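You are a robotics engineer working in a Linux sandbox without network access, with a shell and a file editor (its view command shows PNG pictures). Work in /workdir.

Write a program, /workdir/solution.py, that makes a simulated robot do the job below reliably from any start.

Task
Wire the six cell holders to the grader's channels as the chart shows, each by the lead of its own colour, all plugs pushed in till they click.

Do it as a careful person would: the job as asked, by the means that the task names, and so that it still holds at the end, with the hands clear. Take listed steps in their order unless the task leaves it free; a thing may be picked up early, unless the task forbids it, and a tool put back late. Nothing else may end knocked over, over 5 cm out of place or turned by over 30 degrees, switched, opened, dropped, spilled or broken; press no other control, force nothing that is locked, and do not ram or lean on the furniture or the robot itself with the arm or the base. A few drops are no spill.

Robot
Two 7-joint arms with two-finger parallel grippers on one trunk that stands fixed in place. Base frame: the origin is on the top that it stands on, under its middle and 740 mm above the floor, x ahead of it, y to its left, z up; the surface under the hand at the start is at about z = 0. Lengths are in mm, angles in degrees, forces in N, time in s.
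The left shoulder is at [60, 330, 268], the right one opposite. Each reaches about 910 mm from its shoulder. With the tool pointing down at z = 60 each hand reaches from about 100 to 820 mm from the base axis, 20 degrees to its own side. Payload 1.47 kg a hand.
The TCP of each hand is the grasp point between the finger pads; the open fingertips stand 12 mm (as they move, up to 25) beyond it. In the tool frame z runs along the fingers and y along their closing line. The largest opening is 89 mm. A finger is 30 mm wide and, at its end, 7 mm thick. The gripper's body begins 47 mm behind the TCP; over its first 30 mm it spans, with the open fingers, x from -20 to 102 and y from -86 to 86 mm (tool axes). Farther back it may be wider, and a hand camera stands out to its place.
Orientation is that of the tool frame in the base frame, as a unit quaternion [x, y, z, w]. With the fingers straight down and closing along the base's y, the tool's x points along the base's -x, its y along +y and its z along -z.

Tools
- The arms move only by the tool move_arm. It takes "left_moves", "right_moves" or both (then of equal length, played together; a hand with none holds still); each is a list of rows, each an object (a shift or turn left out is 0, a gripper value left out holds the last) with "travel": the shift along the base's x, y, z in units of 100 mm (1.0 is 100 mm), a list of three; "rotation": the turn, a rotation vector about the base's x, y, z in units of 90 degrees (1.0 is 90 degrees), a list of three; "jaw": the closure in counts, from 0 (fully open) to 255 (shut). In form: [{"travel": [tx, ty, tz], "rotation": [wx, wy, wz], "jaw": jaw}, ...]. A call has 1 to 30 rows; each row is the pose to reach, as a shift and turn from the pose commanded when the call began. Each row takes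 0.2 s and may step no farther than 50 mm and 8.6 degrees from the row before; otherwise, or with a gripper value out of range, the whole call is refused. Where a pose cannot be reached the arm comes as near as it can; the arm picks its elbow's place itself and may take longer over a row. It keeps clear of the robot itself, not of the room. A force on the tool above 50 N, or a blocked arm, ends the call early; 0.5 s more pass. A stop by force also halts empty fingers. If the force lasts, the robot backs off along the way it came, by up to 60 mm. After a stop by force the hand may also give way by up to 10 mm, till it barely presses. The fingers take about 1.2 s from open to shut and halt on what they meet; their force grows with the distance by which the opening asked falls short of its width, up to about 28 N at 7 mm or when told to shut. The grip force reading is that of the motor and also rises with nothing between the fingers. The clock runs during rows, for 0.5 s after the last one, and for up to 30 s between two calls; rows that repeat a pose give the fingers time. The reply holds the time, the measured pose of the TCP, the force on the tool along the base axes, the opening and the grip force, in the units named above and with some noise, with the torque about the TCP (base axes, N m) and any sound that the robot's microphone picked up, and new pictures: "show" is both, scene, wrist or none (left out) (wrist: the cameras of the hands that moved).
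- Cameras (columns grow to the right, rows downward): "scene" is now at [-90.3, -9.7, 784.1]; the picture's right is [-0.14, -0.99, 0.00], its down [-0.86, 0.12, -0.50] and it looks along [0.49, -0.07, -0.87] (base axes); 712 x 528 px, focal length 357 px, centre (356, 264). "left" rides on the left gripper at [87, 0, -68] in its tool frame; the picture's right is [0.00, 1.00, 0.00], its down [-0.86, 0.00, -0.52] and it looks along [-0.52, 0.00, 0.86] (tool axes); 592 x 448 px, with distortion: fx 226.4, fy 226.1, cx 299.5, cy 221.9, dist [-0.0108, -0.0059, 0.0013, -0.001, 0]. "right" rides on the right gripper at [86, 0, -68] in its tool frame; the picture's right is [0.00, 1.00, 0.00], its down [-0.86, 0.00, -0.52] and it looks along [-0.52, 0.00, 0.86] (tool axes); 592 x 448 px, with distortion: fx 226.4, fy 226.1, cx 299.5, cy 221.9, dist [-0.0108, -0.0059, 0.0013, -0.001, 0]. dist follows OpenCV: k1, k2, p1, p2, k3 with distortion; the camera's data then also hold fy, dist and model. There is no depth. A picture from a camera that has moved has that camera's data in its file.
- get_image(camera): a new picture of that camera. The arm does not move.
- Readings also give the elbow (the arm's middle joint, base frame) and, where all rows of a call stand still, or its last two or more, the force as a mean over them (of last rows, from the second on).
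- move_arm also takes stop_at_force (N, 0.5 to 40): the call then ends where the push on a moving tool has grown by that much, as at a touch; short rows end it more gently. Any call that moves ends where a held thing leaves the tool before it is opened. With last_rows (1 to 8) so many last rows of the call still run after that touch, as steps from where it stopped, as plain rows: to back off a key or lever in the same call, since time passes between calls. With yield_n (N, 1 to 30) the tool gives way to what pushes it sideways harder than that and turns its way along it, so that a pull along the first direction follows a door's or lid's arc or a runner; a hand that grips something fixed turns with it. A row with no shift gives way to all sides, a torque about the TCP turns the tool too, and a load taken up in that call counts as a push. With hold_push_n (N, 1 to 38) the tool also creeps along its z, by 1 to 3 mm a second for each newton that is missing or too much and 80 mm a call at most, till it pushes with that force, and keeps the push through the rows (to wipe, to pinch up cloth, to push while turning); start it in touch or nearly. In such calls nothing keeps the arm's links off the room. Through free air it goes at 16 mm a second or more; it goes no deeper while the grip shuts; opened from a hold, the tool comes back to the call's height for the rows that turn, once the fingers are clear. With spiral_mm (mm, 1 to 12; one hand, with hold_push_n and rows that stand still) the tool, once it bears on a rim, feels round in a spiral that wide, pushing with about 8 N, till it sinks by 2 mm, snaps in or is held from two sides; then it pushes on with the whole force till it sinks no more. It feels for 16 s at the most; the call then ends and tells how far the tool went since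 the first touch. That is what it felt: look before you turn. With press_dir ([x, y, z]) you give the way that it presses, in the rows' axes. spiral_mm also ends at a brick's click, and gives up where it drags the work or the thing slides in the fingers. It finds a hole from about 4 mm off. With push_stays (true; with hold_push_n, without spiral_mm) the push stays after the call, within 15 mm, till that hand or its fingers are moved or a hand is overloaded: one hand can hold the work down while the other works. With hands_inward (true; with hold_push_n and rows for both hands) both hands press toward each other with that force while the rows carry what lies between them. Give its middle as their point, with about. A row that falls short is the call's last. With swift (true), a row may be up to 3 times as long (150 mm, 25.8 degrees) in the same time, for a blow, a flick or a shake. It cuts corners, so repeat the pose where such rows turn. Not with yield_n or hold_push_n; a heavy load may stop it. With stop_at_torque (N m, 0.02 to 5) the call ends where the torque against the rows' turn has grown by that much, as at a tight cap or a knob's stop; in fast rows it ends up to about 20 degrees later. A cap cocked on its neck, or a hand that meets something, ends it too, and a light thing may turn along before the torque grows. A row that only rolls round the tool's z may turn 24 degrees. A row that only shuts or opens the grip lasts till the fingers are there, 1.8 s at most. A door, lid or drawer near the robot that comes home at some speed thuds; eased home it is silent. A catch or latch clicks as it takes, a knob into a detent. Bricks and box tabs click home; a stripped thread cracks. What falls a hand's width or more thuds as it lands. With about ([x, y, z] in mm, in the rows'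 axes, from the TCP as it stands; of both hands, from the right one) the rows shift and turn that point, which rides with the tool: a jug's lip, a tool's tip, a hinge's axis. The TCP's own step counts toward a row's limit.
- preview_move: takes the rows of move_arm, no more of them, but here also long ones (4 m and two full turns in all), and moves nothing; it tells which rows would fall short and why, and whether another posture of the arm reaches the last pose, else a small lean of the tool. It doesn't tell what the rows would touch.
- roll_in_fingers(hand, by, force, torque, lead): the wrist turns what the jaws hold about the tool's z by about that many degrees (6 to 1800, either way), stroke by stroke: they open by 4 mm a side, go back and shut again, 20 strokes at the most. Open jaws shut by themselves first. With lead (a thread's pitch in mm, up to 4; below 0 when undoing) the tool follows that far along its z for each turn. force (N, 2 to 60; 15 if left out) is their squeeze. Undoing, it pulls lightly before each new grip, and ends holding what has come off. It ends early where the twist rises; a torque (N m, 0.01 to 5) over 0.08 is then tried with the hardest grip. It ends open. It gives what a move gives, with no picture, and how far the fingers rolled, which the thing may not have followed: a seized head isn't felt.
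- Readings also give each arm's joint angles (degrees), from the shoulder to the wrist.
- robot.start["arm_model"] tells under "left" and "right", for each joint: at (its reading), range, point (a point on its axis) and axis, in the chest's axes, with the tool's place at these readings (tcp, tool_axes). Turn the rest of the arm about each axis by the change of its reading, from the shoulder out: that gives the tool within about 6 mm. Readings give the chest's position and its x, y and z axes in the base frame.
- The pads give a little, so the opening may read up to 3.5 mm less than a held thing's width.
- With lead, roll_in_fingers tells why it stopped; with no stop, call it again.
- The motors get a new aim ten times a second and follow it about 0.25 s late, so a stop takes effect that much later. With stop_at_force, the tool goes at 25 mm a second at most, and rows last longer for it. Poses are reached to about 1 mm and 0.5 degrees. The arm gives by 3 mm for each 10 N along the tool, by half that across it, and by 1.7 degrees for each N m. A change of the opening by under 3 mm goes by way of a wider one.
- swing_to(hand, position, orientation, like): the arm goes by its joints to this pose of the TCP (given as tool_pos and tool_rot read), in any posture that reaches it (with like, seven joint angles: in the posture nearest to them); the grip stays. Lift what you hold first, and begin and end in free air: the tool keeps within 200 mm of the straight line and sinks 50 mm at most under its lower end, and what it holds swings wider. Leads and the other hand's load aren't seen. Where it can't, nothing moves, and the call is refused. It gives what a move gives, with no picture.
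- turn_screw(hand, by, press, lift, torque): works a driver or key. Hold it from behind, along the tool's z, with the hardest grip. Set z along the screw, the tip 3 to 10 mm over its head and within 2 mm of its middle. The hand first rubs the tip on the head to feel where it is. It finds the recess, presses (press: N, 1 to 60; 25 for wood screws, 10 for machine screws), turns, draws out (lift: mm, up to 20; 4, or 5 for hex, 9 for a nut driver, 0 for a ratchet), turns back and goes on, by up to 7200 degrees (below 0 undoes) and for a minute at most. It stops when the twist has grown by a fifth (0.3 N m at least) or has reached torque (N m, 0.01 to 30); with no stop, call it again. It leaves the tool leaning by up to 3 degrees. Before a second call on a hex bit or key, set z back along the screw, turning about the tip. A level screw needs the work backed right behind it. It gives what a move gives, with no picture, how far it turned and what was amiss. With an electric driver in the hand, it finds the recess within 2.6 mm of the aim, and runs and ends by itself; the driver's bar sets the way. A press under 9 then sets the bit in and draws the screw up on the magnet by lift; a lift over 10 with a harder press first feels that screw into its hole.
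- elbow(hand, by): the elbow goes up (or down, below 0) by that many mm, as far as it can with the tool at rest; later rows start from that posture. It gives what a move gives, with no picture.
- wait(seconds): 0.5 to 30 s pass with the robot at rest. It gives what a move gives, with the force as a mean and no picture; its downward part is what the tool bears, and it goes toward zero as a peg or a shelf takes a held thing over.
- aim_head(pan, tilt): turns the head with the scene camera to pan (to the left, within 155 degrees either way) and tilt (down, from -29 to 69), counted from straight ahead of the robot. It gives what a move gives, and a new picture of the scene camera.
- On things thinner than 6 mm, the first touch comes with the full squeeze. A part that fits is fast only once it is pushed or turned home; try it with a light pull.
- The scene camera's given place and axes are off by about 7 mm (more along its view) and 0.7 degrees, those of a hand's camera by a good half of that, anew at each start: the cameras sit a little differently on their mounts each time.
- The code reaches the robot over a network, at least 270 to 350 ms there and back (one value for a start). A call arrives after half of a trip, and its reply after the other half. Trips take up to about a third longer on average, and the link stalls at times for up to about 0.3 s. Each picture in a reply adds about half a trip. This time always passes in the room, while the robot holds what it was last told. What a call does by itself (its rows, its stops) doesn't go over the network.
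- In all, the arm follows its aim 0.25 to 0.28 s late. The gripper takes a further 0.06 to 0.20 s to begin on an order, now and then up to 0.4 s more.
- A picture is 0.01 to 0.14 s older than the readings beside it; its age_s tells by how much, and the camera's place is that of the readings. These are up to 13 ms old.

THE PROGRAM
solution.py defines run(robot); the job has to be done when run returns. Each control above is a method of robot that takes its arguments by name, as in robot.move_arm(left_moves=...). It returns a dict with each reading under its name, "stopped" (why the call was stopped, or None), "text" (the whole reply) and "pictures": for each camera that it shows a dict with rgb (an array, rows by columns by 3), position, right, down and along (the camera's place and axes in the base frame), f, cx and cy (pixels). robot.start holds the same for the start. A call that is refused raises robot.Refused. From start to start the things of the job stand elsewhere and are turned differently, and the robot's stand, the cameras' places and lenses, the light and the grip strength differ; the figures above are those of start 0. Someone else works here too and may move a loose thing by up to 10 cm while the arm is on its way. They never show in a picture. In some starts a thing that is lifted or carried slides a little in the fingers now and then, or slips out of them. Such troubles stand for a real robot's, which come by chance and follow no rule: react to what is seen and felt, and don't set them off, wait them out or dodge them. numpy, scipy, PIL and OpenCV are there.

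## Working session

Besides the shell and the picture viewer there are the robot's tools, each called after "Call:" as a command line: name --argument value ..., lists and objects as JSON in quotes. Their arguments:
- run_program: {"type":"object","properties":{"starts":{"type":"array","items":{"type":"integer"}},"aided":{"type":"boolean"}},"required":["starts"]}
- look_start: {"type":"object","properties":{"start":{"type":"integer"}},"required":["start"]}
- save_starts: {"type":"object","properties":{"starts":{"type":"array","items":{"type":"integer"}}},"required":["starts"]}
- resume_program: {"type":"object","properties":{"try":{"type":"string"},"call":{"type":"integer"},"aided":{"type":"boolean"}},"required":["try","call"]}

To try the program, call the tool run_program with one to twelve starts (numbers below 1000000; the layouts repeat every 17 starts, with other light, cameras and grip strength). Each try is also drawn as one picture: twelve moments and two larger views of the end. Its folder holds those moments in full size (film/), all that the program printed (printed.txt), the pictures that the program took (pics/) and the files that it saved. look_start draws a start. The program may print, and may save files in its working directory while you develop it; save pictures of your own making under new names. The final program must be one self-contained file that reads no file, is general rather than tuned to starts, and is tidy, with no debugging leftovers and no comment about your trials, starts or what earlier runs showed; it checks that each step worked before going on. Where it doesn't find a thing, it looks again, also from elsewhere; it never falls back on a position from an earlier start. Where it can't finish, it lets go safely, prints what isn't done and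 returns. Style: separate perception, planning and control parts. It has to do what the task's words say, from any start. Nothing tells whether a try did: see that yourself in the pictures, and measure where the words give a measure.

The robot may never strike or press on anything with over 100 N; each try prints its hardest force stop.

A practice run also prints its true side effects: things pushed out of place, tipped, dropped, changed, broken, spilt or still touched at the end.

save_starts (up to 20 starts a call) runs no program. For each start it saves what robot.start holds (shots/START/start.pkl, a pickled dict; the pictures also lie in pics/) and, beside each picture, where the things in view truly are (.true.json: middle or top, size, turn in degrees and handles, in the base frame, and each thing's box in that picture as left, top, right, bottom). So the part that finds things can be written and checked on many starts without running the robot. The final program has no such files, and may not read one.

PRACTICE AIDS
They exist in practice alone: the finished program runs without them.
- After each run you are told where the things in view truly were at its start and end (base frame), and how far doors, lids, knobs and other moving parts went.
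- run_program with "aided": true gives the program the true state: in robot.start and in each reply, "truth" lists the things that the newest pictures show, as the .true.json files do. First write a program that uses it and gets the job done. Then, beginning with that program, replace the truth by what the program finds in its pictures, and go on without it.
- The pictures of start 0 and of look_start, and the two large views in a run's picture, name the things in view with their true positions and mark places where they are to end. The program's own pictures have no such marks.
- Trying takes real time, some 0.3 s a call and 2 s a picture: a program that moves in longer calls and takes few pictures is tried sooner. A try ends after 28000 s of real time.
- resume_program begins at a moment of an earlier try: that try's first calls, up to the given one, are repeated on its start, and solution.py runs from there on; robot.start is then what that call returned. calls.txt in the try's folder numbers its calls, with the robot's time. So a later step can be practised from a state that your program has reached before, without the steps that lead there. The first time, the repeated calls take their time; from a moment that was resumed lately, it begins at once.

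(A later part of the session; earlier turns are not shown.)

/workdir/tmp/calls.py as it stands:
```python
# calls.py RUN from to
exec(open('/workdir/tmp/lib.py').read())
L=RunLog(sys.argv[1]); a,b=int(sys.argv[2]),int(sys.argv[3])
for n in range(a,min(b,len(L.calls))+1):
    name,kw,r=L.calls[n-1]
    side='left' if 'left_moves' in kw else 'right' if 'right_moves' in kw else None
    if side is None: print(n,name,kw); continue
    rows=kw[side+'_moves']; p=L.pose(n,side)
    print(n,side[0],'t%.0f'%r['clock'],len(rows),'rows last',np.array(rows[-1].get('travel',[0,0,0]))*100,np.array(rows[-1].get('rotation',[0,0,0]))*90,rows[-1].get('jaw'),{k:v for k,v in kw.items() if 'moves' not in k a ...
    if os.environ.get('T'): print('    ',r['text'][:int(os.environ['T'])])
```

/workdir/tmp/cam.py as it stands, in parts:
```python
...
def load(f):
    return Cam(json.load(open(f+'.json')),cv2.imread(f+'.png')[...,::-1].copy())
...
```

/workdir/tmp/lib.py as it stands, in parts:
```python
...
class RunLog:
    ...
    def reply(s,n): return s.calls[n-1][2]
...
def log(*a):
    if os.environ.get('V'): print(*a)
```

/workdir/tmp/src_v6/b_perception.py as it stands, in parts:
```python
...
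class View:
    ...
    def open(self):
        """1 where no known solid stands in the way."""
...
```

```bash
cd /workdir; J=1 python tmp/calls.py 023_start15 330 364 | cut -c1-330; cat tmp/show.py; cat tmp/look.py
```

```text
330 l t1013 4 rows last [-21.8  -0.1 -75.9] [-0.   0.1  0. ] None {'stop_at_force': 3.5} -> [193.6   4.   35.7] [0.  0.3 0. ] w 3.6 F [0.6, 0.0, 0.6]   [  46    2   22  153   -2   25 -110]
331 l t1014 2 rows last [ 0.4 -0.2 -7.3] [ 0.  -0.2 -0. ] None {'stop_at_force': 4} -> [193.8   3.8  28.1] [0.  0.3 0. ] w 3.6 F [-0.3, 0.2, 1.2]   [  46    3   21  153   -4   23 -109]
332 l t1016 1 rows last [0 0 0] [0 0 0] 189 {} -> [193.7   3.9  28. ] [0.  0.3 0. ] w 22.5 F [0.7, -0.7, -0.2]   [  46    3   21  153   -4   23 -109]
333 l t1021 5 rows last [  0.   -0.  102.2] [0. 0. 0.] None {'stop_at_force': 3.5} -> [193.5   3.7 130. ] [0.  0.3 0. ] w 22.5 F [0.0, -0.3, -0.3]   [  48  -15   20  149    7   45 -117]
334 l t1023 6 rows last [124.  -84.7 121.9] [0.  7.3 0. ] 0 {'show': 'wrist'} -> [319.1 -80.7 252.1] [-0.1 -6.9  0.1] w 88.6 F [0.3, -0.4, -0.2]   [  42    5   14  106    4   73 -126]
335 l t1031 14 rows last [-16.9  59.  -73.9] [-0.5  0.4 94.1] 0 {} -> [300.5 -21.7 178.9] [94.2 -7.6 -0.1] w 88.6 F [0.0, -1.2, -0.4]   [ 38 -10  16 137   9  46 -38]
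336 l t1034 13 rows last [-13.1  46.4 -67.8] [-0.4 -0.3 73.9] 0 {'show': 'wrist'} -> [287.3  24.7 110.1] [167.9  -8.    0.1] w 88.6 F [-0.1, 0.0, -0.3]   [ 30 -10  26 150  -2  33  45]
337 l t1036 4 rows last [ 56.9 -68.3  11.6] [1.7 7.8 0. ] 0 {'show': 'wrist'} -> [345.3 -43.4 121.3] [167.6   0.   -0.1] w 88.6 F [-0.6, 0.5, 0.3]   [ 29   9  24 126  -5  46  44]
338 l t1038 4 rows last [ 22.7 107.5   0.2] [-0.   0.   0.1] 0 {'show': 'wrist'} -> [367.5  63.2 121.9] [168.   -0.1  -0. ] w 88.6 F [-0.5, -0.3, 0.2]   [ 21  -3  20 139   1  44  28]
339 l t1044 3 rows last [  2.8 -63.4 -44.1] [ 6.9 -1.4  0. ] 198 {} -> [369.6  -1.   78.1] [167.9  -0.2  -7.1] w 20.5 F [-0.1, 0.1, -0.1]   [ 27  14  22 127 -16  46  48]
340 l t1046 2 rows last [  1.1   4.5 -33.8] [-0.   0.1  0. ] None {'stop_at_force': 11.0} -> [370.9   4.   44.2] [167.9  -0.2  -7.1] w 20.5 F [1.8, 0.2, 2.1]   [ 28  18  21 128 -19  40  51]
341 l t1048 7 rows last [  0.5   2.  -15.9] [-0.   0.1  0. ] None {'stop_at_force': 6} -> [372.4   6.7  28.7] [167.9  -0.2  -7.1] w 20.5 F [2.0, -1.0, 3.4]   [ 28  20  20 129 -21  38  52]
342 l t1050 1 rows last [0 0 0] [0 0 0] 255 {} -> [372.3  11.9  27.5] [167.8   0.5  -7.1] w 32.6 F [0.4, 0.1, -0.2] pop, thud stopped in row 1 (left hand): the force on the tool passed i [ 27  20  20 129 -20  38  50]
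343 l t1052 1 rows last [0 0 0] [0 0 0] 139 {} -> [372.8  11.   28.8] [168.1   0.3  -7.5] w 40.3 F [-0.1, -1.5, 0.0]   [ 28  20  20 129 -20  39  51]
344 l t1057 5 rows last [  0.4  -0.6 102.1] [ 0.2 -0.2  0.1] None {'stop_at_force': 3.5} -> [373.2  10.4 130.2] [168.1   0.3  -7.5] w 40.3 F [-0.2, 0.0, -0.3]   [ 26   7  23 125 -11  53  43]
345 l t1059 7 rows last [-29.3 147.1 -33.7] [ -8.7 -11.5  11.1] 0 {'show': 'wrist'} -> [343.2 157.7  96.3] [180.  -11.9  -0.5] w 88.8 F [-1.2, 0.0, 0.0]   [ 19 -20  16 164  -4  25  39]
346 l t1061 2 rows last [-0.3 -0.2 33.6] [0.3 0.  0. ] None {} -> [343.1 156.5 130.6] [180.  -12.1  -0.5] w 88.8 F [0.2, -0.3, -0.7]   [ 21 -26  15 162  -2  34  36]
347 l t1063 7 rows last [   0.4 -213.   -33.8] [-0.5 -0.  -0. ] 0 {'show': 'wrist'} -> [343.9 -56.5  96.7] [180.1 -11.9  -0.1] w 88.8 F [0.6, -1.0, 0.7]   [ 24  12  33 130 -28  37  78]
348 l t1065 3 rows last [ 0.2 -0.6 63.5] [0.1 0.  0.1] None {} -> [344.3 -55.7 159.4] [180.2 -11.9  -0.1] w 88.8 F [-0.6, -0.7, -0.5]   [ 22   3  35 128 -17  44  69]
349 l t1070 19 rows last [-54.  526.3 160.2] [  12.4    7.3 -119.6] None {} -> [290.  469.8 321.7] [60.1 -0.1 -0.1] w 88.8 F [0.2, -0.1, -0.5]   [  31  -58  -36  134  -30   97 -114]
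350 r t1075 21 rows last [  53.1  200.5 -224.1] [  12.7   -7.5 -119.5] 0 {'show': 'wrist'} -> [ 342.9 -270.1   96.8] [-180.1  -12.2   -0. ] w 88.3 F [0.4, -0.5, -0.3]   [  7 -31   9 173   3  26  12]
351 r t1077 3 rows last [-0.5 -0.6 63.5] [ 0.  -0.1 -0.1] None {} -> [ 342.7 -271.2  159.9] [-180.   -12.3    0. ] w 88.3 F [-0.1, -0.4, 0.0]   [  7 -43   7 168   3  43  11]
352 r t1082 19 rows last [ -52.8 -199.6  160. ] [-12.8   7.4 119.5] None {} -> [ 290.9 -470.7  320.6] [-59.9  -0.1   0.1] w 88.3 F [0.7, -0.5, 0.3]   [  28  -57  -35  134  -29   96 -116]
353 l t1085 13 rows last [ 133.2 -461.1 -214.4] [  0.2  -0.1 -60. ] 175 {} -> [422.7   9.3 105.4] [0.1 0.  0.2] w 27.9 F [-0.8, -0.5, -0.2]   [  76   15  -36  123   12   45 -147]
354 l t1087 2 rows last [  0.2  -0.1 -33.8] [-0.1  0.  -0. ] None {'stop_at_force': 11.0} -> [424.1   9.9  71.7] [ 0.2 -0.1  0. ] w 27.9 F [0.3, -0.7, 0.0]   [  76   20  -35  124   17   41 -151]
355 l t1088 1 rows last [-0.3 -0.3  0.1] [-0.  -0.  -0.1] None {} -> [424.1   9.9  72. ] [ 0.2 -0.1  0. ] w 27.9 F [0.2, -0.3, 0.5]   [  76   20  -35  124   17   41 -151]
356 l t1089 1 rows last [-0.3 -0.3 -0. ] [-0.  -0.  -0.1] None {} -> [424.2   8.6  72. ] [ 0.2 -0.1  0. ] w 27.9 F [0.7, -0.2, -0.4]   [  76   20  -35  124   17   41 -151]
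357 l t1092 7 rows last [ -0.3   0.1 -16. ] [-0.  -0.  -0.1] None {'stop_at_force': 6} -> [422.9   8.5  55.8] [ 0.2 -0.1  0. ] w 27.9 F [-0.3, 0.3, -1.1]   [  74   22  -33  124   19   39 -152]
358 l t1093 1 rows last [0 0 0] [0 0 0] 255 {} -> [423.    8.4  55.9] [-0.3 -0.1 -0. ] w 0.0 F [-0.2, 0.0, -0.4]   [  74   22  -33  124   19   39 -152]
359 l t1095 1 rows last [0 0 0] [0 0 0] 175 {} -> [422.8   8.5  56.6] [-0.3 -0.1 -0. ] w 27.9 F [-0.7, -0.6, 0.7]   [  74   22  -33  124   19   39 -152]
360 l t1099 3 rows last [-0.2 -0.1 73.9] [-0.   0.  -0.2] None {'stop_at_force': 3.5} -> [422.6   8.6 130.5] [-0.3 -0.   0. ] w 27.9 F [-0.1, 0.0, 0.2]   [  76   12  -36  122    9   49 -146]
361 l t1101 6 rows last [-105.1  -87.2  121.8] [0.  6.9 0.3] 0 {'show': 'wrist'} -> [316.5 -80.  252.3] [ 0.  -6.8  0. ] w 89.1 F [0.3, 0.2, -0.1]   [  83    6  -29  106    8   73 -128]
362 l t1108 8 rows last [ 164.8  167.7 -141.5] [-0.3  1.1 27. ] 0 {'show': 'wrist'} -> [482.5  88.3 110.3] [27.  -7.9  0.1] w 89.1 F [-1.0, -0.3, 0.7]   [  66   20  -42  117   24   56 -142]
363 l t1110 4 rows last [-87.2  17.5  11.5] [ 3.6 -7.1 -0. ] 0 {'show': 'wrist'} -> [394.2 105.7 122.2] [27.1 -0.1 -0.2] w 89.1 F [-0.4, 1.1, 0.6]   [  77   -5  -43  140   -5   43 -115]
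364 l t1112 4 rows last [ 50.2 -97.9  -0.1] [ 0.1  0.  -0. ] 0 {'show': 'wrist'} -> [446.2   9.2 122.6] [27.2 -0.1 -0.1] w 89.1 F [-0.5, -0.1, -0.3]   [  79   18  -42  118   16   50 -124]
# show.py RUN out cols scale call...   (call numbers, or a log pattern with :from:to)
exec(open('/workdir/tmp/lib.py').read())
L=RunLog(sys.argv[1]); out,cols,sc=sys.argv[2],int(sys.argv[3]),float(sys.argv[4]); ns=[]
crop=os.environ.get('CROP')
for a in sys.argv[5:]:
    if a.isdigit(): ns.append(int(a))
    else:
        p,i,j=(a.split(':')+['0','999'])[:3]; ns+=[n for n,_ in L.lines(p)][int(i):int(j)]
ims=[]
for n in ns:
    side,p=L.pic(n); im=p['rgb'] if side=='scene' else p['rgb'][::-1,::-1]
    im=cv2.resize(im,(592,448))
    if crop: x0,y0,x1,y1=map(int,crop.split(',')); im=im[y0:y1,x0:x1]
    im=cv2.resize(im,None,fx=sc,fy=sc,interpolation=cv2.INTER_CUBIC if sc>1 else cv2.INTER_AREA)
    cv2.putText(im,'%d %s'%(n,side),(4,16),0,0.55,(0,255,255),2); ims.append(im)
tile(ims,cols,out)
# look.py RUN out [pattern-index...]: the three close views of each 'close look' with the refit and the cloud
exec(open('/workdir/tmp/lib.py').read())
import re
def close_views(L,n):
    ns=[]; k=n
    while len(ns)<3: k=L.back(k); ns.insert(0,k); k-=1
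    vs=[L.view(k)[1] for k in ns]
    seated=[int(re.search(r'\] (\d+) True',[t for m,t in L.lines('task Pick') if m<k][-1]).group(1)) for k,t in L.lines('pushed') if k<n and 'snap' in t]
    for v in vs: v.solids=list(v.solids)+[L.rail.seated_plug(i).to_base(PLUG_ROOM) for i in seated]
    return vs
def task_before(L,n):
    t=[t for m,t in L.lines('task') if m<n][-1]; m=re.match(r'task (\w+) (\w+) \[(.*?)\] (\S+)',t)
    return m.group(1),m.group(2),np.array(m.group(3).split(),float),float(m.group(4))
RGB=dict(red=(255,0,0),yellow=(255,255,0),green=(0,200,0),blue=(0,80,255),purple=(200,0,255),white=(255,255,255))
def panel(L,n,S=260):
    kind,c,p,h=task_before(L,n); vs=close_views(L,n); b=L.rail.bench_z
    if kind=='Pick': plug=fit_plug(vs,c,p,b,18); fr=level_frame(plug.frame.origin,plug.frame.heading)
    else: plug=None; fr=level_frame(p,h)
    cab=find_cables(vs,fr,b); ims=[]
    for v in vs:
        ctr=v.project(fr.origin); sc=S/130
        dim=(v.rgb*(0.55+0.45*v.open[...,None])).astype(np.uint8)
        im=cv2.resize(cv2.getRectSubPix(dim,(130,130),tuple(ctr)),(S,S),interpolation=cv2.INTER_CUBIC)
        for part in (PLUG_BODY,PLUG_BOOT) if plug else ():
            px=(v.project(plug.frame.to_base(part))-ctr+64.5+.5)*sc-.5
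            cv2.polylines(im,[cv2.convexHull((px*16).astype(np.int32))],True,(0,255,255),1,cv2.LINE_AA,4)
        ims.append(im[::-1,::-1].copy())
    top=np.full((S,S,3),70,np.uint8); side=top.copy(); k=S/140
    keep=about_plug(cab,plug) if plug else None
    for name,pts in cab.items():
        for q in pts:
            x,y,z=fr.to_local(q); used=keep is None or (np.abs(keep-q).sum(1)<1e-6).any()
            col=tuple(int(a*(1 if used else .55)) for a in RGB[name])
            cv2.circle(top,(int(S/2-y*k),int(S*.55-x*k)),1,col,-1)
            if abs(y)<25: cv2.circle(side,(int(S*.45+x*k),int(S-30-(q[2]-b)*k*1.5)),1,col,-1)
    cv2.rectangle(top,(int(S/2-21*k),int(S*.55-8.5*k)),(int(S/2+21*k),int(S*.55+21.5*k)),(0,255,255),1); cv2.line(side,(0,S-30),(S,S-30),(0,0,0))
    cv2.putText(side,'%s:%d %s %s'%(L.d[5:],n,kind,c),(2,14),0,0.45,(0,255,255),1)
    if plug: cv2.putText(side,'b %.2f %.2f dip %d z %.0f'%(plug.body,plug.boot,plug.frame.dip,plug.frame.origin[2]-b),(2,32),0,0.45,(0,255,255),1)
    nxt=[t for m,t in L.lines('grasp|gripped|SETBACK|cable |held|task') if m>=n]
    for i,t in enumerate(nxt[:4]):
        if t.startswith('task'): break
        cv2.putText(side,re.sub(r'grasp \[.*?\]|opening|direct| +(?= )|indrance','',t)[:36],(2,50+16*i),0,0.4,(255,255,255),1)
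    return np.hstack(ims+[top,side])
if __name__=='__main__':
    rows=[]
    for a in sys.argv[2:]:
        d,_,ns=a.partition(':'); L=RunLog(d); L.calib()
        for n in map(int,ns.split(',')) if ns else [n for n,_ in L.lines('close look|cable [(N]')]: rows.append(panel(L,n))
    tile(rows,1,sys.argv[1])
```

```bash
cd /workdir; python tmp/look.py tmp/o.png 023_start15:338; python tmp/show.py 023_start15 tmp/o2.png 2 1 334 338 345 361; grep -n "^34[0-4]" runs/023_start15/calls.txt | cut -c1-900; awk '$1>=334 && $1<=362' runs/023_start15/log.txt | cut -c1-400 | head -30
```

```text
340:340 1046.0 s move_arm
341:341 1048.2 s move_arm
342:342 1050.3 s move_arm
343:343 1051.8 s move_arm
344:344 1056.7 s move_arm
```

View /workdir/tmp/o.png

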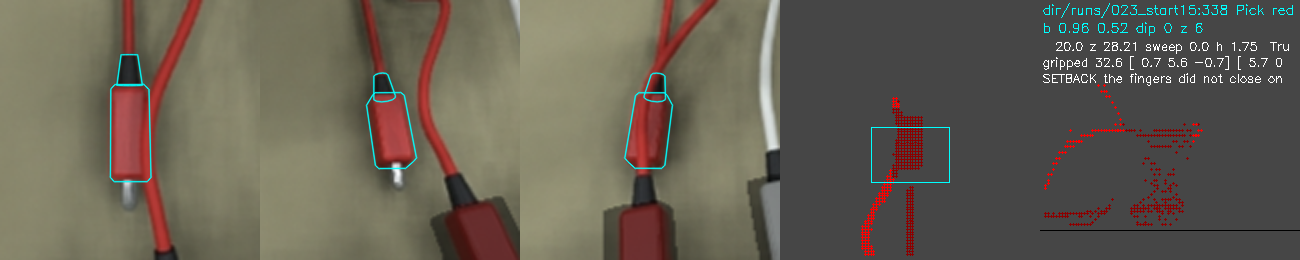

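View /workdir/tmp/o2.png

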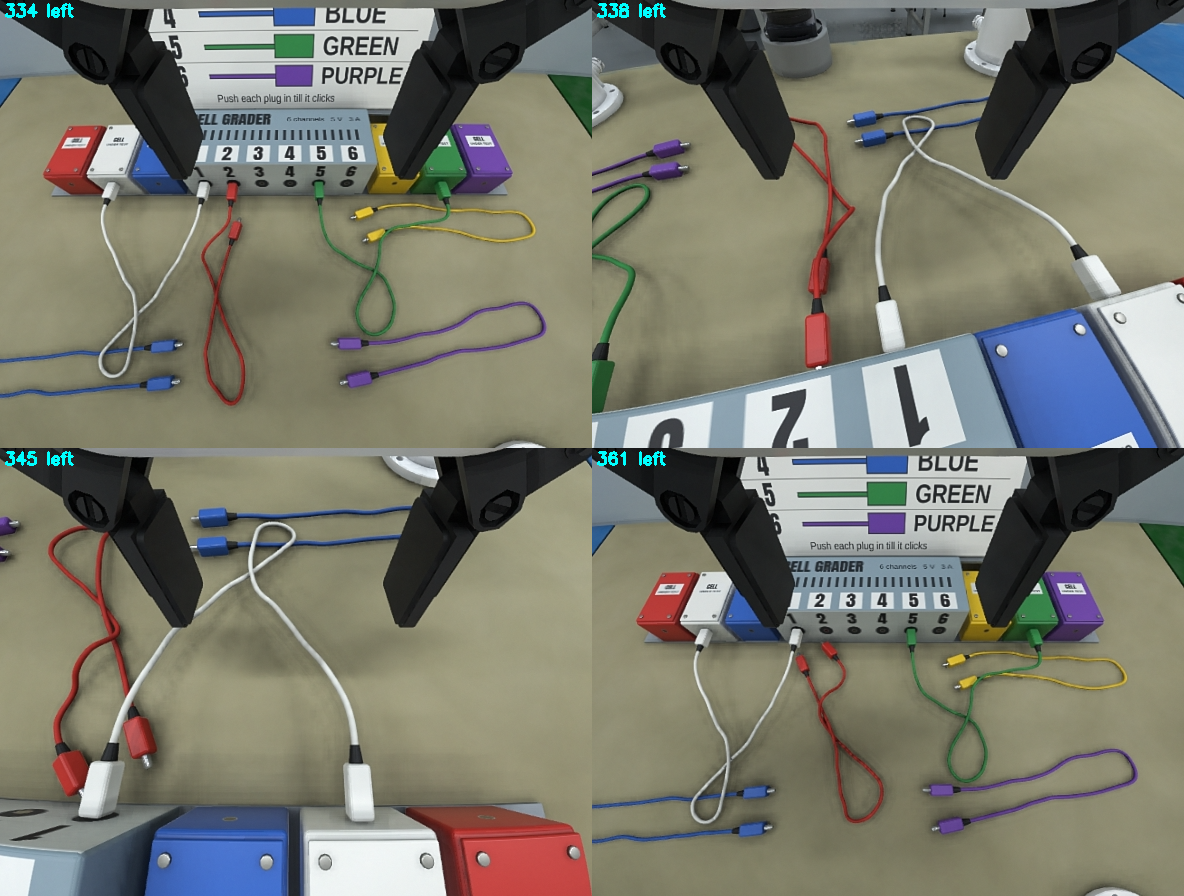

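```bash
cd /workdir; ls runs/023_start15 | head; cat dev/wrap.py; grep -n "136 N" -r runs/023_start15/*.txt | cut -c1-700; cat tmp/lib.py; for d in runs/0*; do grep -l "passed its limit" $d/*.txt 2>/dev/null; done | head -50
```

```text
calib.pkl
calls.txt
film
film.png
log.pkl
log.txt
pics
printed.txt
solution.py


# ---------------- development wrapper ----------------
import pickle as _pickle, time as _time, traceback as _tb
np.set_printoptions(precision=1, suppress=True, linewidth=220, legacy='1.25')
_CALLS = []
_LOG = open('log.txt', 'w')
MOST_ROUNDS = globals().get('DEV_ROUNDS', 26)
def log(*a):
    print('[%d]' % len(_CALLS), *[round(x, 2) if isinstance(x, (float, np.floating)) else x for x in a], flush=True, file=_LOG)
def dev_look(job):
    job.rig.robot.get_image(camera='scene')
def _strip(r):
    r = dict(r)
    r['pictures'] = {k: {a: b for a, b in v.items() if a != 'rgb'} for k, v in r.get('pictures', {}).items()}
    return r
class _Tap:
    def __init__(s, robot):
        s.r = robot; s.start = robot.start; s.Refused = robot.Refused
    def __getattr__(s, name):
        def f(**kw):
            r = getattr(s.r, name)(**kw)
            _CALLS.append((name, kw, _strip(r)))
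            if r.get('heard') and 'hold_push_n' not in kw: log('HEARD', r['heard'])
            if r.get('stopped') and 'hold_push_n' not in kw: log('STOPPED', r['stopped'])
            return r
        return f
_run = globals().get('dev_run', run)
def run(robot):
    t = _time.time()
    try:
        _run(_Tap(robot))
    except Exception:
        print(_tb.format_exc())
    finally:
        _pickle.dump((_strip(robot.start), _CALLS), open('log.pkl', 'wb'))
        print('real', round(_time.time() - t), 'cpu', round(_time.process_time()), 'calls', len(_CALLS), 'clock', _CALLS[-1][2].get('clock') if _CALLS else 0)
runs/023_start15/log.txt:184:[342] STOPPED stopped in row 1 (left hand): the force on the tool passed its limit at 136 N (the readings are from after the stop); the commanded pose is now the measured one
import json,glob,pickle,time,sys,os
exec(''.join(open(f).read() for f in sorted(glob.glob('/workdir/src/[a-z]_*.py'))))
np.set_printoptions(precision=1,suppress=True,linewidth=200)
def loadpic(f):
    d=json.load(open(f+'.json')); d['rgb']=cv2.imread(f+'.png')[...,::-1].copy(); return d
def draw(view,plugs,scale=2,flip=True):
    im=cv2.resize(view.rgb,None,fx=scale,fy=scale,interpolation=cv2.INTER_CUBIC)
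    op=cv2.resize(view.open,None,fx=scale,fy=scale,interpolation=cv2.INTER_NEAREST)
    im=(im*(0.6+0.4*op[...,None])).astype(np.uint8)
    for p in plugs:
        for part in (PLUG_BODY,PLUG_BOOT):
            px=(view.project(p.frame.to_base(part))+.5)*scale-.5
            cv2.polylines(im,[cv2.convexHull((px*16).astype(np.int32))],True,(0,255,255),1,cv2.LINE_AA,4)
    if flip: im=im[::-1,::-1].copy()
    for p in plugs:
        px=(view.project(p.frame.origin)+.5)*scale
        if flip: px=np.array(im.shape[1::-1])-px
        cv2.putText(im,'%.2f %.2f'%(p.body,p.boot),(int(px[0])+15,int(px[1])-12),0,0.45,(0,0,0),1,cv2.LINE_AA)
    return im
def tile(ims,cols,f):
    ims=list(ims)
    while len(ims)%cols: ims.append(np.zeros_like(ims[0]))
    cv2.imwrite(f,np.vstack([np.hstack(ims[i:i+cols]) for i in range(0,len(ims),cols)])[...,::-1])
class RunLog:
    def __init__(s,d):
        s.d=d if d.startswith('runs') else glob.glob('/workdir/runs/%s*'%d)[0]
        s.start,s.calls=pickle.load(open(s.d+'/log.pkl','rb'))
        s.text=open(s.d+('/log.txt' if os.path.exists(s.d+'/log.txt') else '/printed.txt')).read()
        s.files=sorted(glob.glob(s.d+'/pics/*.png'))
        fs=sorted((f for f in s.files if not os.path.basename(f).startswith('000')),key=lambda f:int(os.path.basename(f).split('_')[0]))
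        s.pics=dict(zip([i+1 for i,c in enumerate(s.calls) if c[2].get('pictures')],[f[:-4] for f in fs]))
    def reply(s,n): return s.calls[n-1][2]
    def back(s,n):
        while not s.reply(n).get('pictures'): n-=1
        return n
    def pic(s,n):
        r=s.reply(s.back(n)); side,p=next(iter(r['pictures'].items()))
        return side,loadpic(s.pics[s.back(n)])
    def pose(s,n,side):
        r=s.reply(n); return Frame(np.array(r[side+'_tool_pos'],float),Rotation.from_quat(r[side+'_tool_rot']).as_matrix())
    def lines(s,pat):
        import re
        return [(int(m.group(1)),m.group(2)) for m in re.finditer(r'^\[(\d+)\] (.*)$',s.text,re.M) if re.match(pat,m.group(2))]
    def calib(s):
        f=s.d+'/calib.pkl'
        if not os.path.exists(f):
            n=s.lines('calibrated')[0][0]; shots=[]
            for i in range(1,n+1):
                if s.reply(i)['pictures']:
                    side,p=s.pic(i)
                    if side=='scene': rail=find_rail(View(p)); continue
                    shots.append((side,p,[s.pose(i,side).to_base(q) for q in hand_parts(s.reply(i)[side+'_width'])]))
            rail=snap_rail(View(shots[0][1]),rail); rail,m,a=calibrate(shots,rail)
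            pickle.dump((rail.frame.origin,rail.frame.heading,rail.holder_colours,rail.offsets,m),open(f,'wb'))
        o,h,c,off,s.mounts=pickle.load(open(f,'rb')); s.rail=Rail(level_frame(o,h),c,off)
    def view(s,n,solids=True):
        n=s.back(n); side,p=s.pic(n); pose=s.pose(n,side)
        return side,View(p,s.mounts[side],(s.rail.solids()+[pose.to_base(q) for q in hand_parts(s.reply(n)[side+'_width'])]) if solids else ())
def log(*a):
    if os.environ.get('V'): print(*a)
runs/016_start9/printed.txt
runs/020_start8/log.txt
runs/023_start15/log.txt
```

```bash
cd /workdir; cat > tmp/t50.py <<'E'
exec(open('/workdir/tmp/lib.py').read())
import re
for d in sorted(glob.glob('runs/0*_start*')):
    if not os.path.exists(d+'/log.pkl'): continue
    try: st,calls=pickle.load(open(d+'/log.pkl','rb'))
    except Exception as e: continue
    for i,(n,kw,r) in enumerate(calls):
        s=r.get('stopped') or ''
        if 'passed its limit' in s or 'blocked' in s:
            rows=kw.get('left_moves') or kw.get('right_moves')
            print(d,i+1,n,len(rows or []),rows and rows[-1],{k:v for k,v in kw.items() if 'moves' not in k},r.get('heard'),s[:110])
E
python tmp/t50.py; python - <<'E'
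exec(open('/workdir/tmp/lib.py').read())
L=RunLog('023_start15')
for n in (340,341,342): print(L.reply(n)['text'][:1200]); print()
E
```

```text
runs/015_start1 306 move_arm 16 {'travel': [0.4256837141434076, 0.874655172413793, 0.6845391145455634], 'rotation': [0.03038045405980831, -0.03599378245635588, 1.1207060863202392], 'jaw': 0} {'show': 'none'} None stopped in row 16 (right hand): the arm was blocked (arm near the robot's body); the commanded pose is now the
runs/016_start7 154 move_arm 15 {'travel': [0.98591361823271, -0.015535714285714448, 0.5255583686364764], 'rotation': [-0.032723843950273945, -0.03312714561100133, -1.0996650374527177], 'jaw': 0} {'show': 'none'} None stopped in row 5 (left hand): the arm was blocked (arm near the other arm); the commanded pose is now the meas
runs/016_start7 162 move_arm 15 {'travel': [0.9130564753755673, 0.025178571428571387, 0.4784155114936192], 'rotation': [-0.036267310989799226, -0.032674819333248915, -1.0956016927843157], 'jaw': 0} {'show': 'none'} None stopped in row 5 (left hand): the arm was blocked (arm near the other arm); the commanded pose is now the meas
runs/016_start9 116 move_arm 2 {'travel': [0.0, 0.0, -0.13580491639579875], 'rotation': [0.0, 0.0, 1.4565768668860909e-16]} {'show': 'none', 'stop_at_force': 4} None stopped in row 2 (right hand): the force on the tool passed its limit at 50 N (the readings are from after the
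runs/020_start8 261 move_arm 4 {'travel': [-0.006805260588786837, 0.009011831202871008, -0.16550714560028182], 'rotation': [-0.00014451491041187674, -0.0038183187811213137, -0.0023036397936992076]} {'show': 'none', 'stop_at_force': 5} None stopped in row 4 (right hand): the force on the tool passed its limit at 50 N (the readings are from after the
runs/023_start15 342 move_arm 1 {'jaw': 255} {} pop, thud stopped in row 1 (left hand): the force on the tool passed its limit at 136 N (the readings are from after the
clock: 1046.0
left_tool_pos: [370.9, 4.0, 44.2]
left_tool_rot: [0.992, -0.105, 0.008, -0.061]
left_force: [1.8, 0.2, 2.1]
left_ft_torque: [-0.01, -0.08, 0.02]
left_width: 20.5
left_finger_force: 0.0
left_joint angles: [27.7, 17.9, 20.6, 128.4, -18.9, 40.4, 50.7]
left_elbow: [172.3, 249.3, 535.1]
right_tool_pos: [290.8, -470.7, 320.8]
right_tool_rot: [0.5, 0.866, -0.001, 0.0]
right_force: [0.6, 0.7, 0.5]
right_ft_torque: [0.02, -0.01, 0.0]
right_width: 88.3
right_finger_force: 0.0
right_joint angles: [26.7, -55.7, -34.5, 134.6, -28.1, 95.3, -117.2]
right_elbow: [-117.4, -452.7, 468.2]
left joints allow a turn about the tool's z of: [250.0, -130.0]
chest position: [-0.1, 0.1, 268.1]
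chest axes: [[1.0, 0.0, 0.0], [0.0, 1.0, 0.0], [0.0, 0.0, 1.0]]
head pan, tilt: [-5.0, 55.0]

clock: 1048.2
left_tool_pos: [372.4, 6.7, 28.7]
left_tool_rot: [0.992, -0.105, 0.008, -0.061]
left_force: [2.0, -1.0, 3.4]
left_ft_torque: [0.01, -0.08, 0.0]
left_width: 20.5
left_finger_force: 0.3
left_joint angles: [28.1, 19.9, 19.7, 128.7, -20.6, 38.2, 51.6]
left_elbow: [178.3, 247.2, 527.6]
right_tool_pos: [290.8, -470.7, 320.8]
right_tool_rot: [0.5, 0.866, -0.001, 0.0]
right_force: [0.2, -0.3, 0.4]
right_ft_torque: [0.0, -0.02, 0.01]
right_width: 88.3
right_finger_force: 0.2
right_joint angles: [26.7, -55.7, -34.5, 134.6, -28.1, 95.3, -117.2]
right_elbow: [-117.4, -452.7, 468.2]
left joints allow a turn about the tool's z of: [250.0, -180.0]
chest position: [-0.1, 0.1, 268.1]
chest axes: [[1.0, 0.0, 0.0], [0.0, 1.0, 0.0], [0.0, 0.0, 1.0]]
head pan, tilt: [-5.0, 55.0]

clock: 1050.3
left_tool_pos: [372.3, 11.9, 27.5]
left_tool_rot: [0.992, -0.106, 0.002, -0.062]
left_force: [0.4, 0.1, -0.2]
left_mean force: [1.04, -3.35, 2.19]
left_ft_torque: [-0.01, 0.01, -0.03]
left_width: 32.6
left_finger_force: 19.8
left_joint angles: [27.4, 19.8, 19.8, 129.1, -19.9, 38.4, 50.5]
left_elbow: [179.5, 246.6, 527.3]
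right_tool_pos: [290.7, -470.7, 320.8]
right_tool_rot: [0.5, 0.866, -0.001, 0.0]
right_force: [0.4, -0.1, -0.9]
right_mean force: [0.02, 0.04, 0.0]
right_ft_torque: [0.0, 0.03, -0.03]
right_width: 88.3
right_finger_force: 0.1
right_joint angles: [26.7, -55.7, -34.5, 134.6, -28.1, 95.3, -117.2]
right_elbow: [-117.4, -452.7, 468.2]
left joints allow a turn about the tool's z of: [250.0, -180.0]
chest position: [-0.1, 0.1, 268.1]
chest axes: [[1.0, 0.0, 0.0], [0.0, 1.0, 0.0], [0.0, 0.0, 1.0]]
head pan, tilt: [-5.0, 55.0]
heard: pop, thud
stops so far: 1, the hardest at 136 N
stopped in row 1 (left hand): the force on the tool passed its limit at 136 N (the readings are from after the stop); the commanded pose is now the measured one
```

```bash
cd /workdir; tail -30 runs/023_start10/log.txt | cut -c1-300; python tmp/show.py 023_start10 tmp/o2.png 2 1 694 714; python tmp/rounds.py 023 -a | awk '/start10/,/start12/' | cut -c1-200 | head -60
```

```text
[655] close look [319.9  72.6   6.6] -150.0 dip -0.0 0.96 0.71
[655] grasp [30. -0.  0.] opening 28.0 z 26.07 sweep 0.0 hindrance 0.0 direct True
[659] down [ 0.8  1.9 -0.7] [-0.7, -0.3, -0.7]
[660] gripped 12.7 [-1.5  1.1  1.1] [ 5.7 -1.9 20.2]
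[664] edges [108.  25.  29.  64.]
[664] held 13.2 (-0.5, 38.0) [ 5.7 -0.  20.2]
[664] sits badly
[664] lay aside [ 330.  -129.1   27.3]
[672] plugs [('blue', 229.0, 126.0, -87, 1.0), ('blue', 189.0, 122.0, -84, 1.0), ('green', 345.0, -137.0, 45, 0.9)]
[672] ranks {'green': 0.0, 'blue': 0.0}
[672] task Pick green [ 344.7 -136.7    6.6] 45.0 right [-135.   -0.    0.] 10 True cost -1213.32 
[673] swing [288.3 472.7 321.3] [ 51.2 -72.8 -39.6 132.  -40.5 110.3 -99.1]
[677] close look [ 345.1 -137.6    6.6] 45.0 dip -0.0 0.95 0.71
[677] grasp [-135.   -0.    7.] opening 20.0 z 28.32 sweep 0.0 hindrance 7.78 direct True
[680] down [ 0.8  0.3 -0.9] [-0.1, -0.2, 0.5]
[681] gripped 12.8 [ 0.2 -0.3  0.7] [ 5.8 -0.3 22.2]
[685] edges [37. 30. 46. 62.]
[685] held 13.1 (0.75, -1.0) [ 5.8 -0.  22.2]
[690] pushed [0.7 0.3 1.4] ['snap'] 12.6
[694] plugs [('blue', 189.0, 121.0, -84, 1.0), ('blue', 229.0, 125.0, -84, 1.0)]
[694] ranks {'blue': 0.0}
[694] task Pick blue [189.  121.3   6.6] -84.0 right [-84.  -0.   0.] 6 True cost 23.76 
[697] close look [189.4 121.    6.6] -84.0 dip -0.0 0.98 0.71
[697] grasp [-84.  -0.   0.] opening 28.0 z 26.07 sweep 0.0 hindrance 0.0 direct True
[700] down [ 0.6  1.1 -1.4] [-0.7, 0.0, 0.1]
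[701] gripped 12.9 [0.9 0.5 1.2] [-7.2 -1.1 20.9]
[705] edges [115. 100.  64.  67. 126.]
[705] held 13.2 (-3.0, -2.0) [-7.2 -0.  20.9]
[709] pushed [ 2.1  0.4 -0.6] ['snap'] 13.2
[713] END [0, 1, 3, 4, 5, 6, 7, 8, 9, 10, 11] failed 13
== 023_start10
  19 P whi(236,5,54) l>3 @23 g13.4 (8.0,-44.0) sits badly lay aside [259.2 29.7 18.2]
  40 P whi(269,-19,63) l>3 @43 h7 down[-2,-1,-1] g12.8 (3.5,-1.0) OK
  59 P whi(304,19,18) l>1 @63 g13.2 (0.5,2.0) OK
  81 P red(334,10,-96) r>4 @85 g12.7 (-3.0,-1.0) OK swing
  102 P red(373,6,-96) l>0 @106 g12.7 (-1.0,41.0) sits badly lay aside [349.1 374.9 26. ]
  124 P red(359,374,48) l>0 @128 dip-10 z9 h1 g17.3 !!the fingers did not close on the plug alone
  138 D red(306,317,74) l>84 @141 h0 g3.0
  160 P red(284,379,156) l>0 @163 h1 INDIRECT g17.9 !!the fingers did not close on the plug alone
  173 D red(255,314,70) l>132 @177 h0 g3.3
  197 P red(268,-2,-108) l>0 @200 down[2,0,-1] g18.1 !!the fingers did not close on the plug alone
  208 P red(268,-2,-105) l>0 @211 down[0,2,0] g17.6 !!the fingers did not close on the plug alone
  220 P red(430,59,0) l>4 g12.8 <pop> note unplugged 0.76 ['pop'] haul [214.1 54.9 552. ] (-3.75,-11.0) sits badly lay aside [348.8 29.6 30.4]
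  242 P red(361,4,-45) r>4 @246 dip-10 g13.0 haul [314. -185.1 551.6] (-2.0,-2.0) OK
  271 D red(278,-66,-148) l>76 @276 h0 g3.1 swing
  297 P red(264,-112,-63) l>0 @300 down[2,-2,-1] g18.0 !!the fingers did not close on the plug alone
  309 P red(264,-111,-63) l>0 @312 g18.3 !!the fingers did not close on the plug alone
  319 D red(309,-14,-46) r>172 @323 h0 g3.7
  340 D red(288,-62,169) l>84 swing @345 h0 g3.5 * swing
  365 P red(292,2,144) l>0 @368 INDIRECT g18.1 !!the fingers did not close on the plug alone
  377 P red(430,59,0) l>4 g13.5 <pop> note unplugged 1.09 ['pop'] haul [214.1 54.9 552. ] (-1.0,0.0) OK
  401 P red(307,14,168) l>0 @404 b0.29/0.06 !!the plug is no longer there
  405 D red(361,14,-167) l>196 @409 None !!the cable does not lie free there
  411 P red(307,15,168) l>0 @414 b0.27/0.16 !!the plug is no longer there
  415 D red(287,31,102) l>108 @418 h0 down[2,-1,2] g4.0 * pull2 * pull4 !!the lead is caught *
  434 D red(385,72,172) l>188 @438 h0 g3.1 * pull2 * pull4 * pull3 * pull3 * pull3 * pull3 * pull3 * pull3 !!the lead is caught *
  466 P red(248,46,-144) l>0 @469 sw30 slid[2,0,0] g13.1 (0.75,0.0) OK swing
  490 P yel(368,-104,99) l>5 @493 g13.2 (-1.75,-1.0) OK
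  510 P yel(409,-97,102) r>9 @514 roll19 g14.1 (-2.5,3.0) OK swing
  534 P pur(264,-149,87) l>8 @538 g13.3 (-2.0,0.0) OK swing
  557 P pur(219,-137,75) r>11 @561 b0.63/0.69 sw40 slid[2,2,-1] g13.0 * pull5 !!the lead is caught * shed [222.4 -144.6 125.3] [3.5, 3.1, -1.0] * shed [220.7 -146.4 117.8] [3.9, 2.8, -0.3]
  582 D pur(201,-215,86) l>76 @586 h0 g2.8
  606 P pur(349,-301,-57) r>11 @611 down[0,2,-1] g13.0 (1.5,0.0) OK
  630 P gre(274,90,-105) r>7 @633 g13.2 (-3.0,-1.0) OK swing
  651 P gre(320,73,-150) l>10 @655 down[1,2,-1] g12.7 (-0.5,38.0) sits badly lay aside [330. -129.1 27.3]
  672 P gre(345,-137,45) r>10 swing @677 roll7 h8 g12.8 (0.75,-1.0) OK
  694 P blu(189,121,-84) r>6 @697 g12.9 (-3.0,-2.0) OK END [0, 1, 3, 4, 5, 6, 7, 8, 9, 10, 11] failed 13
== 023_start12Traceback (most recent call last):
  File "/workdir/tmp/show.py", line 11, in <module>
    side,p=L.pic(n); im=p['rgb'] if side=='scene' else p['rgb'][::-1,::-1]
           ~~~~~^^^
  File "<string>", line 37, in pic
  File "<string>", line 34, in back
  File "<string>", line 32, in reply
IndexError: list index out of range
```

```bash
cd /workdir; python tmp/look.py tmp/o.png 023_start10:128,163,200,300,368 023_start9:285,358; python tmp/look.py tmp/o2.png 023_start2:372,456,525 023_start6:388 023_start7:103 023_start15:581,613
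```

```text
(no output)
```

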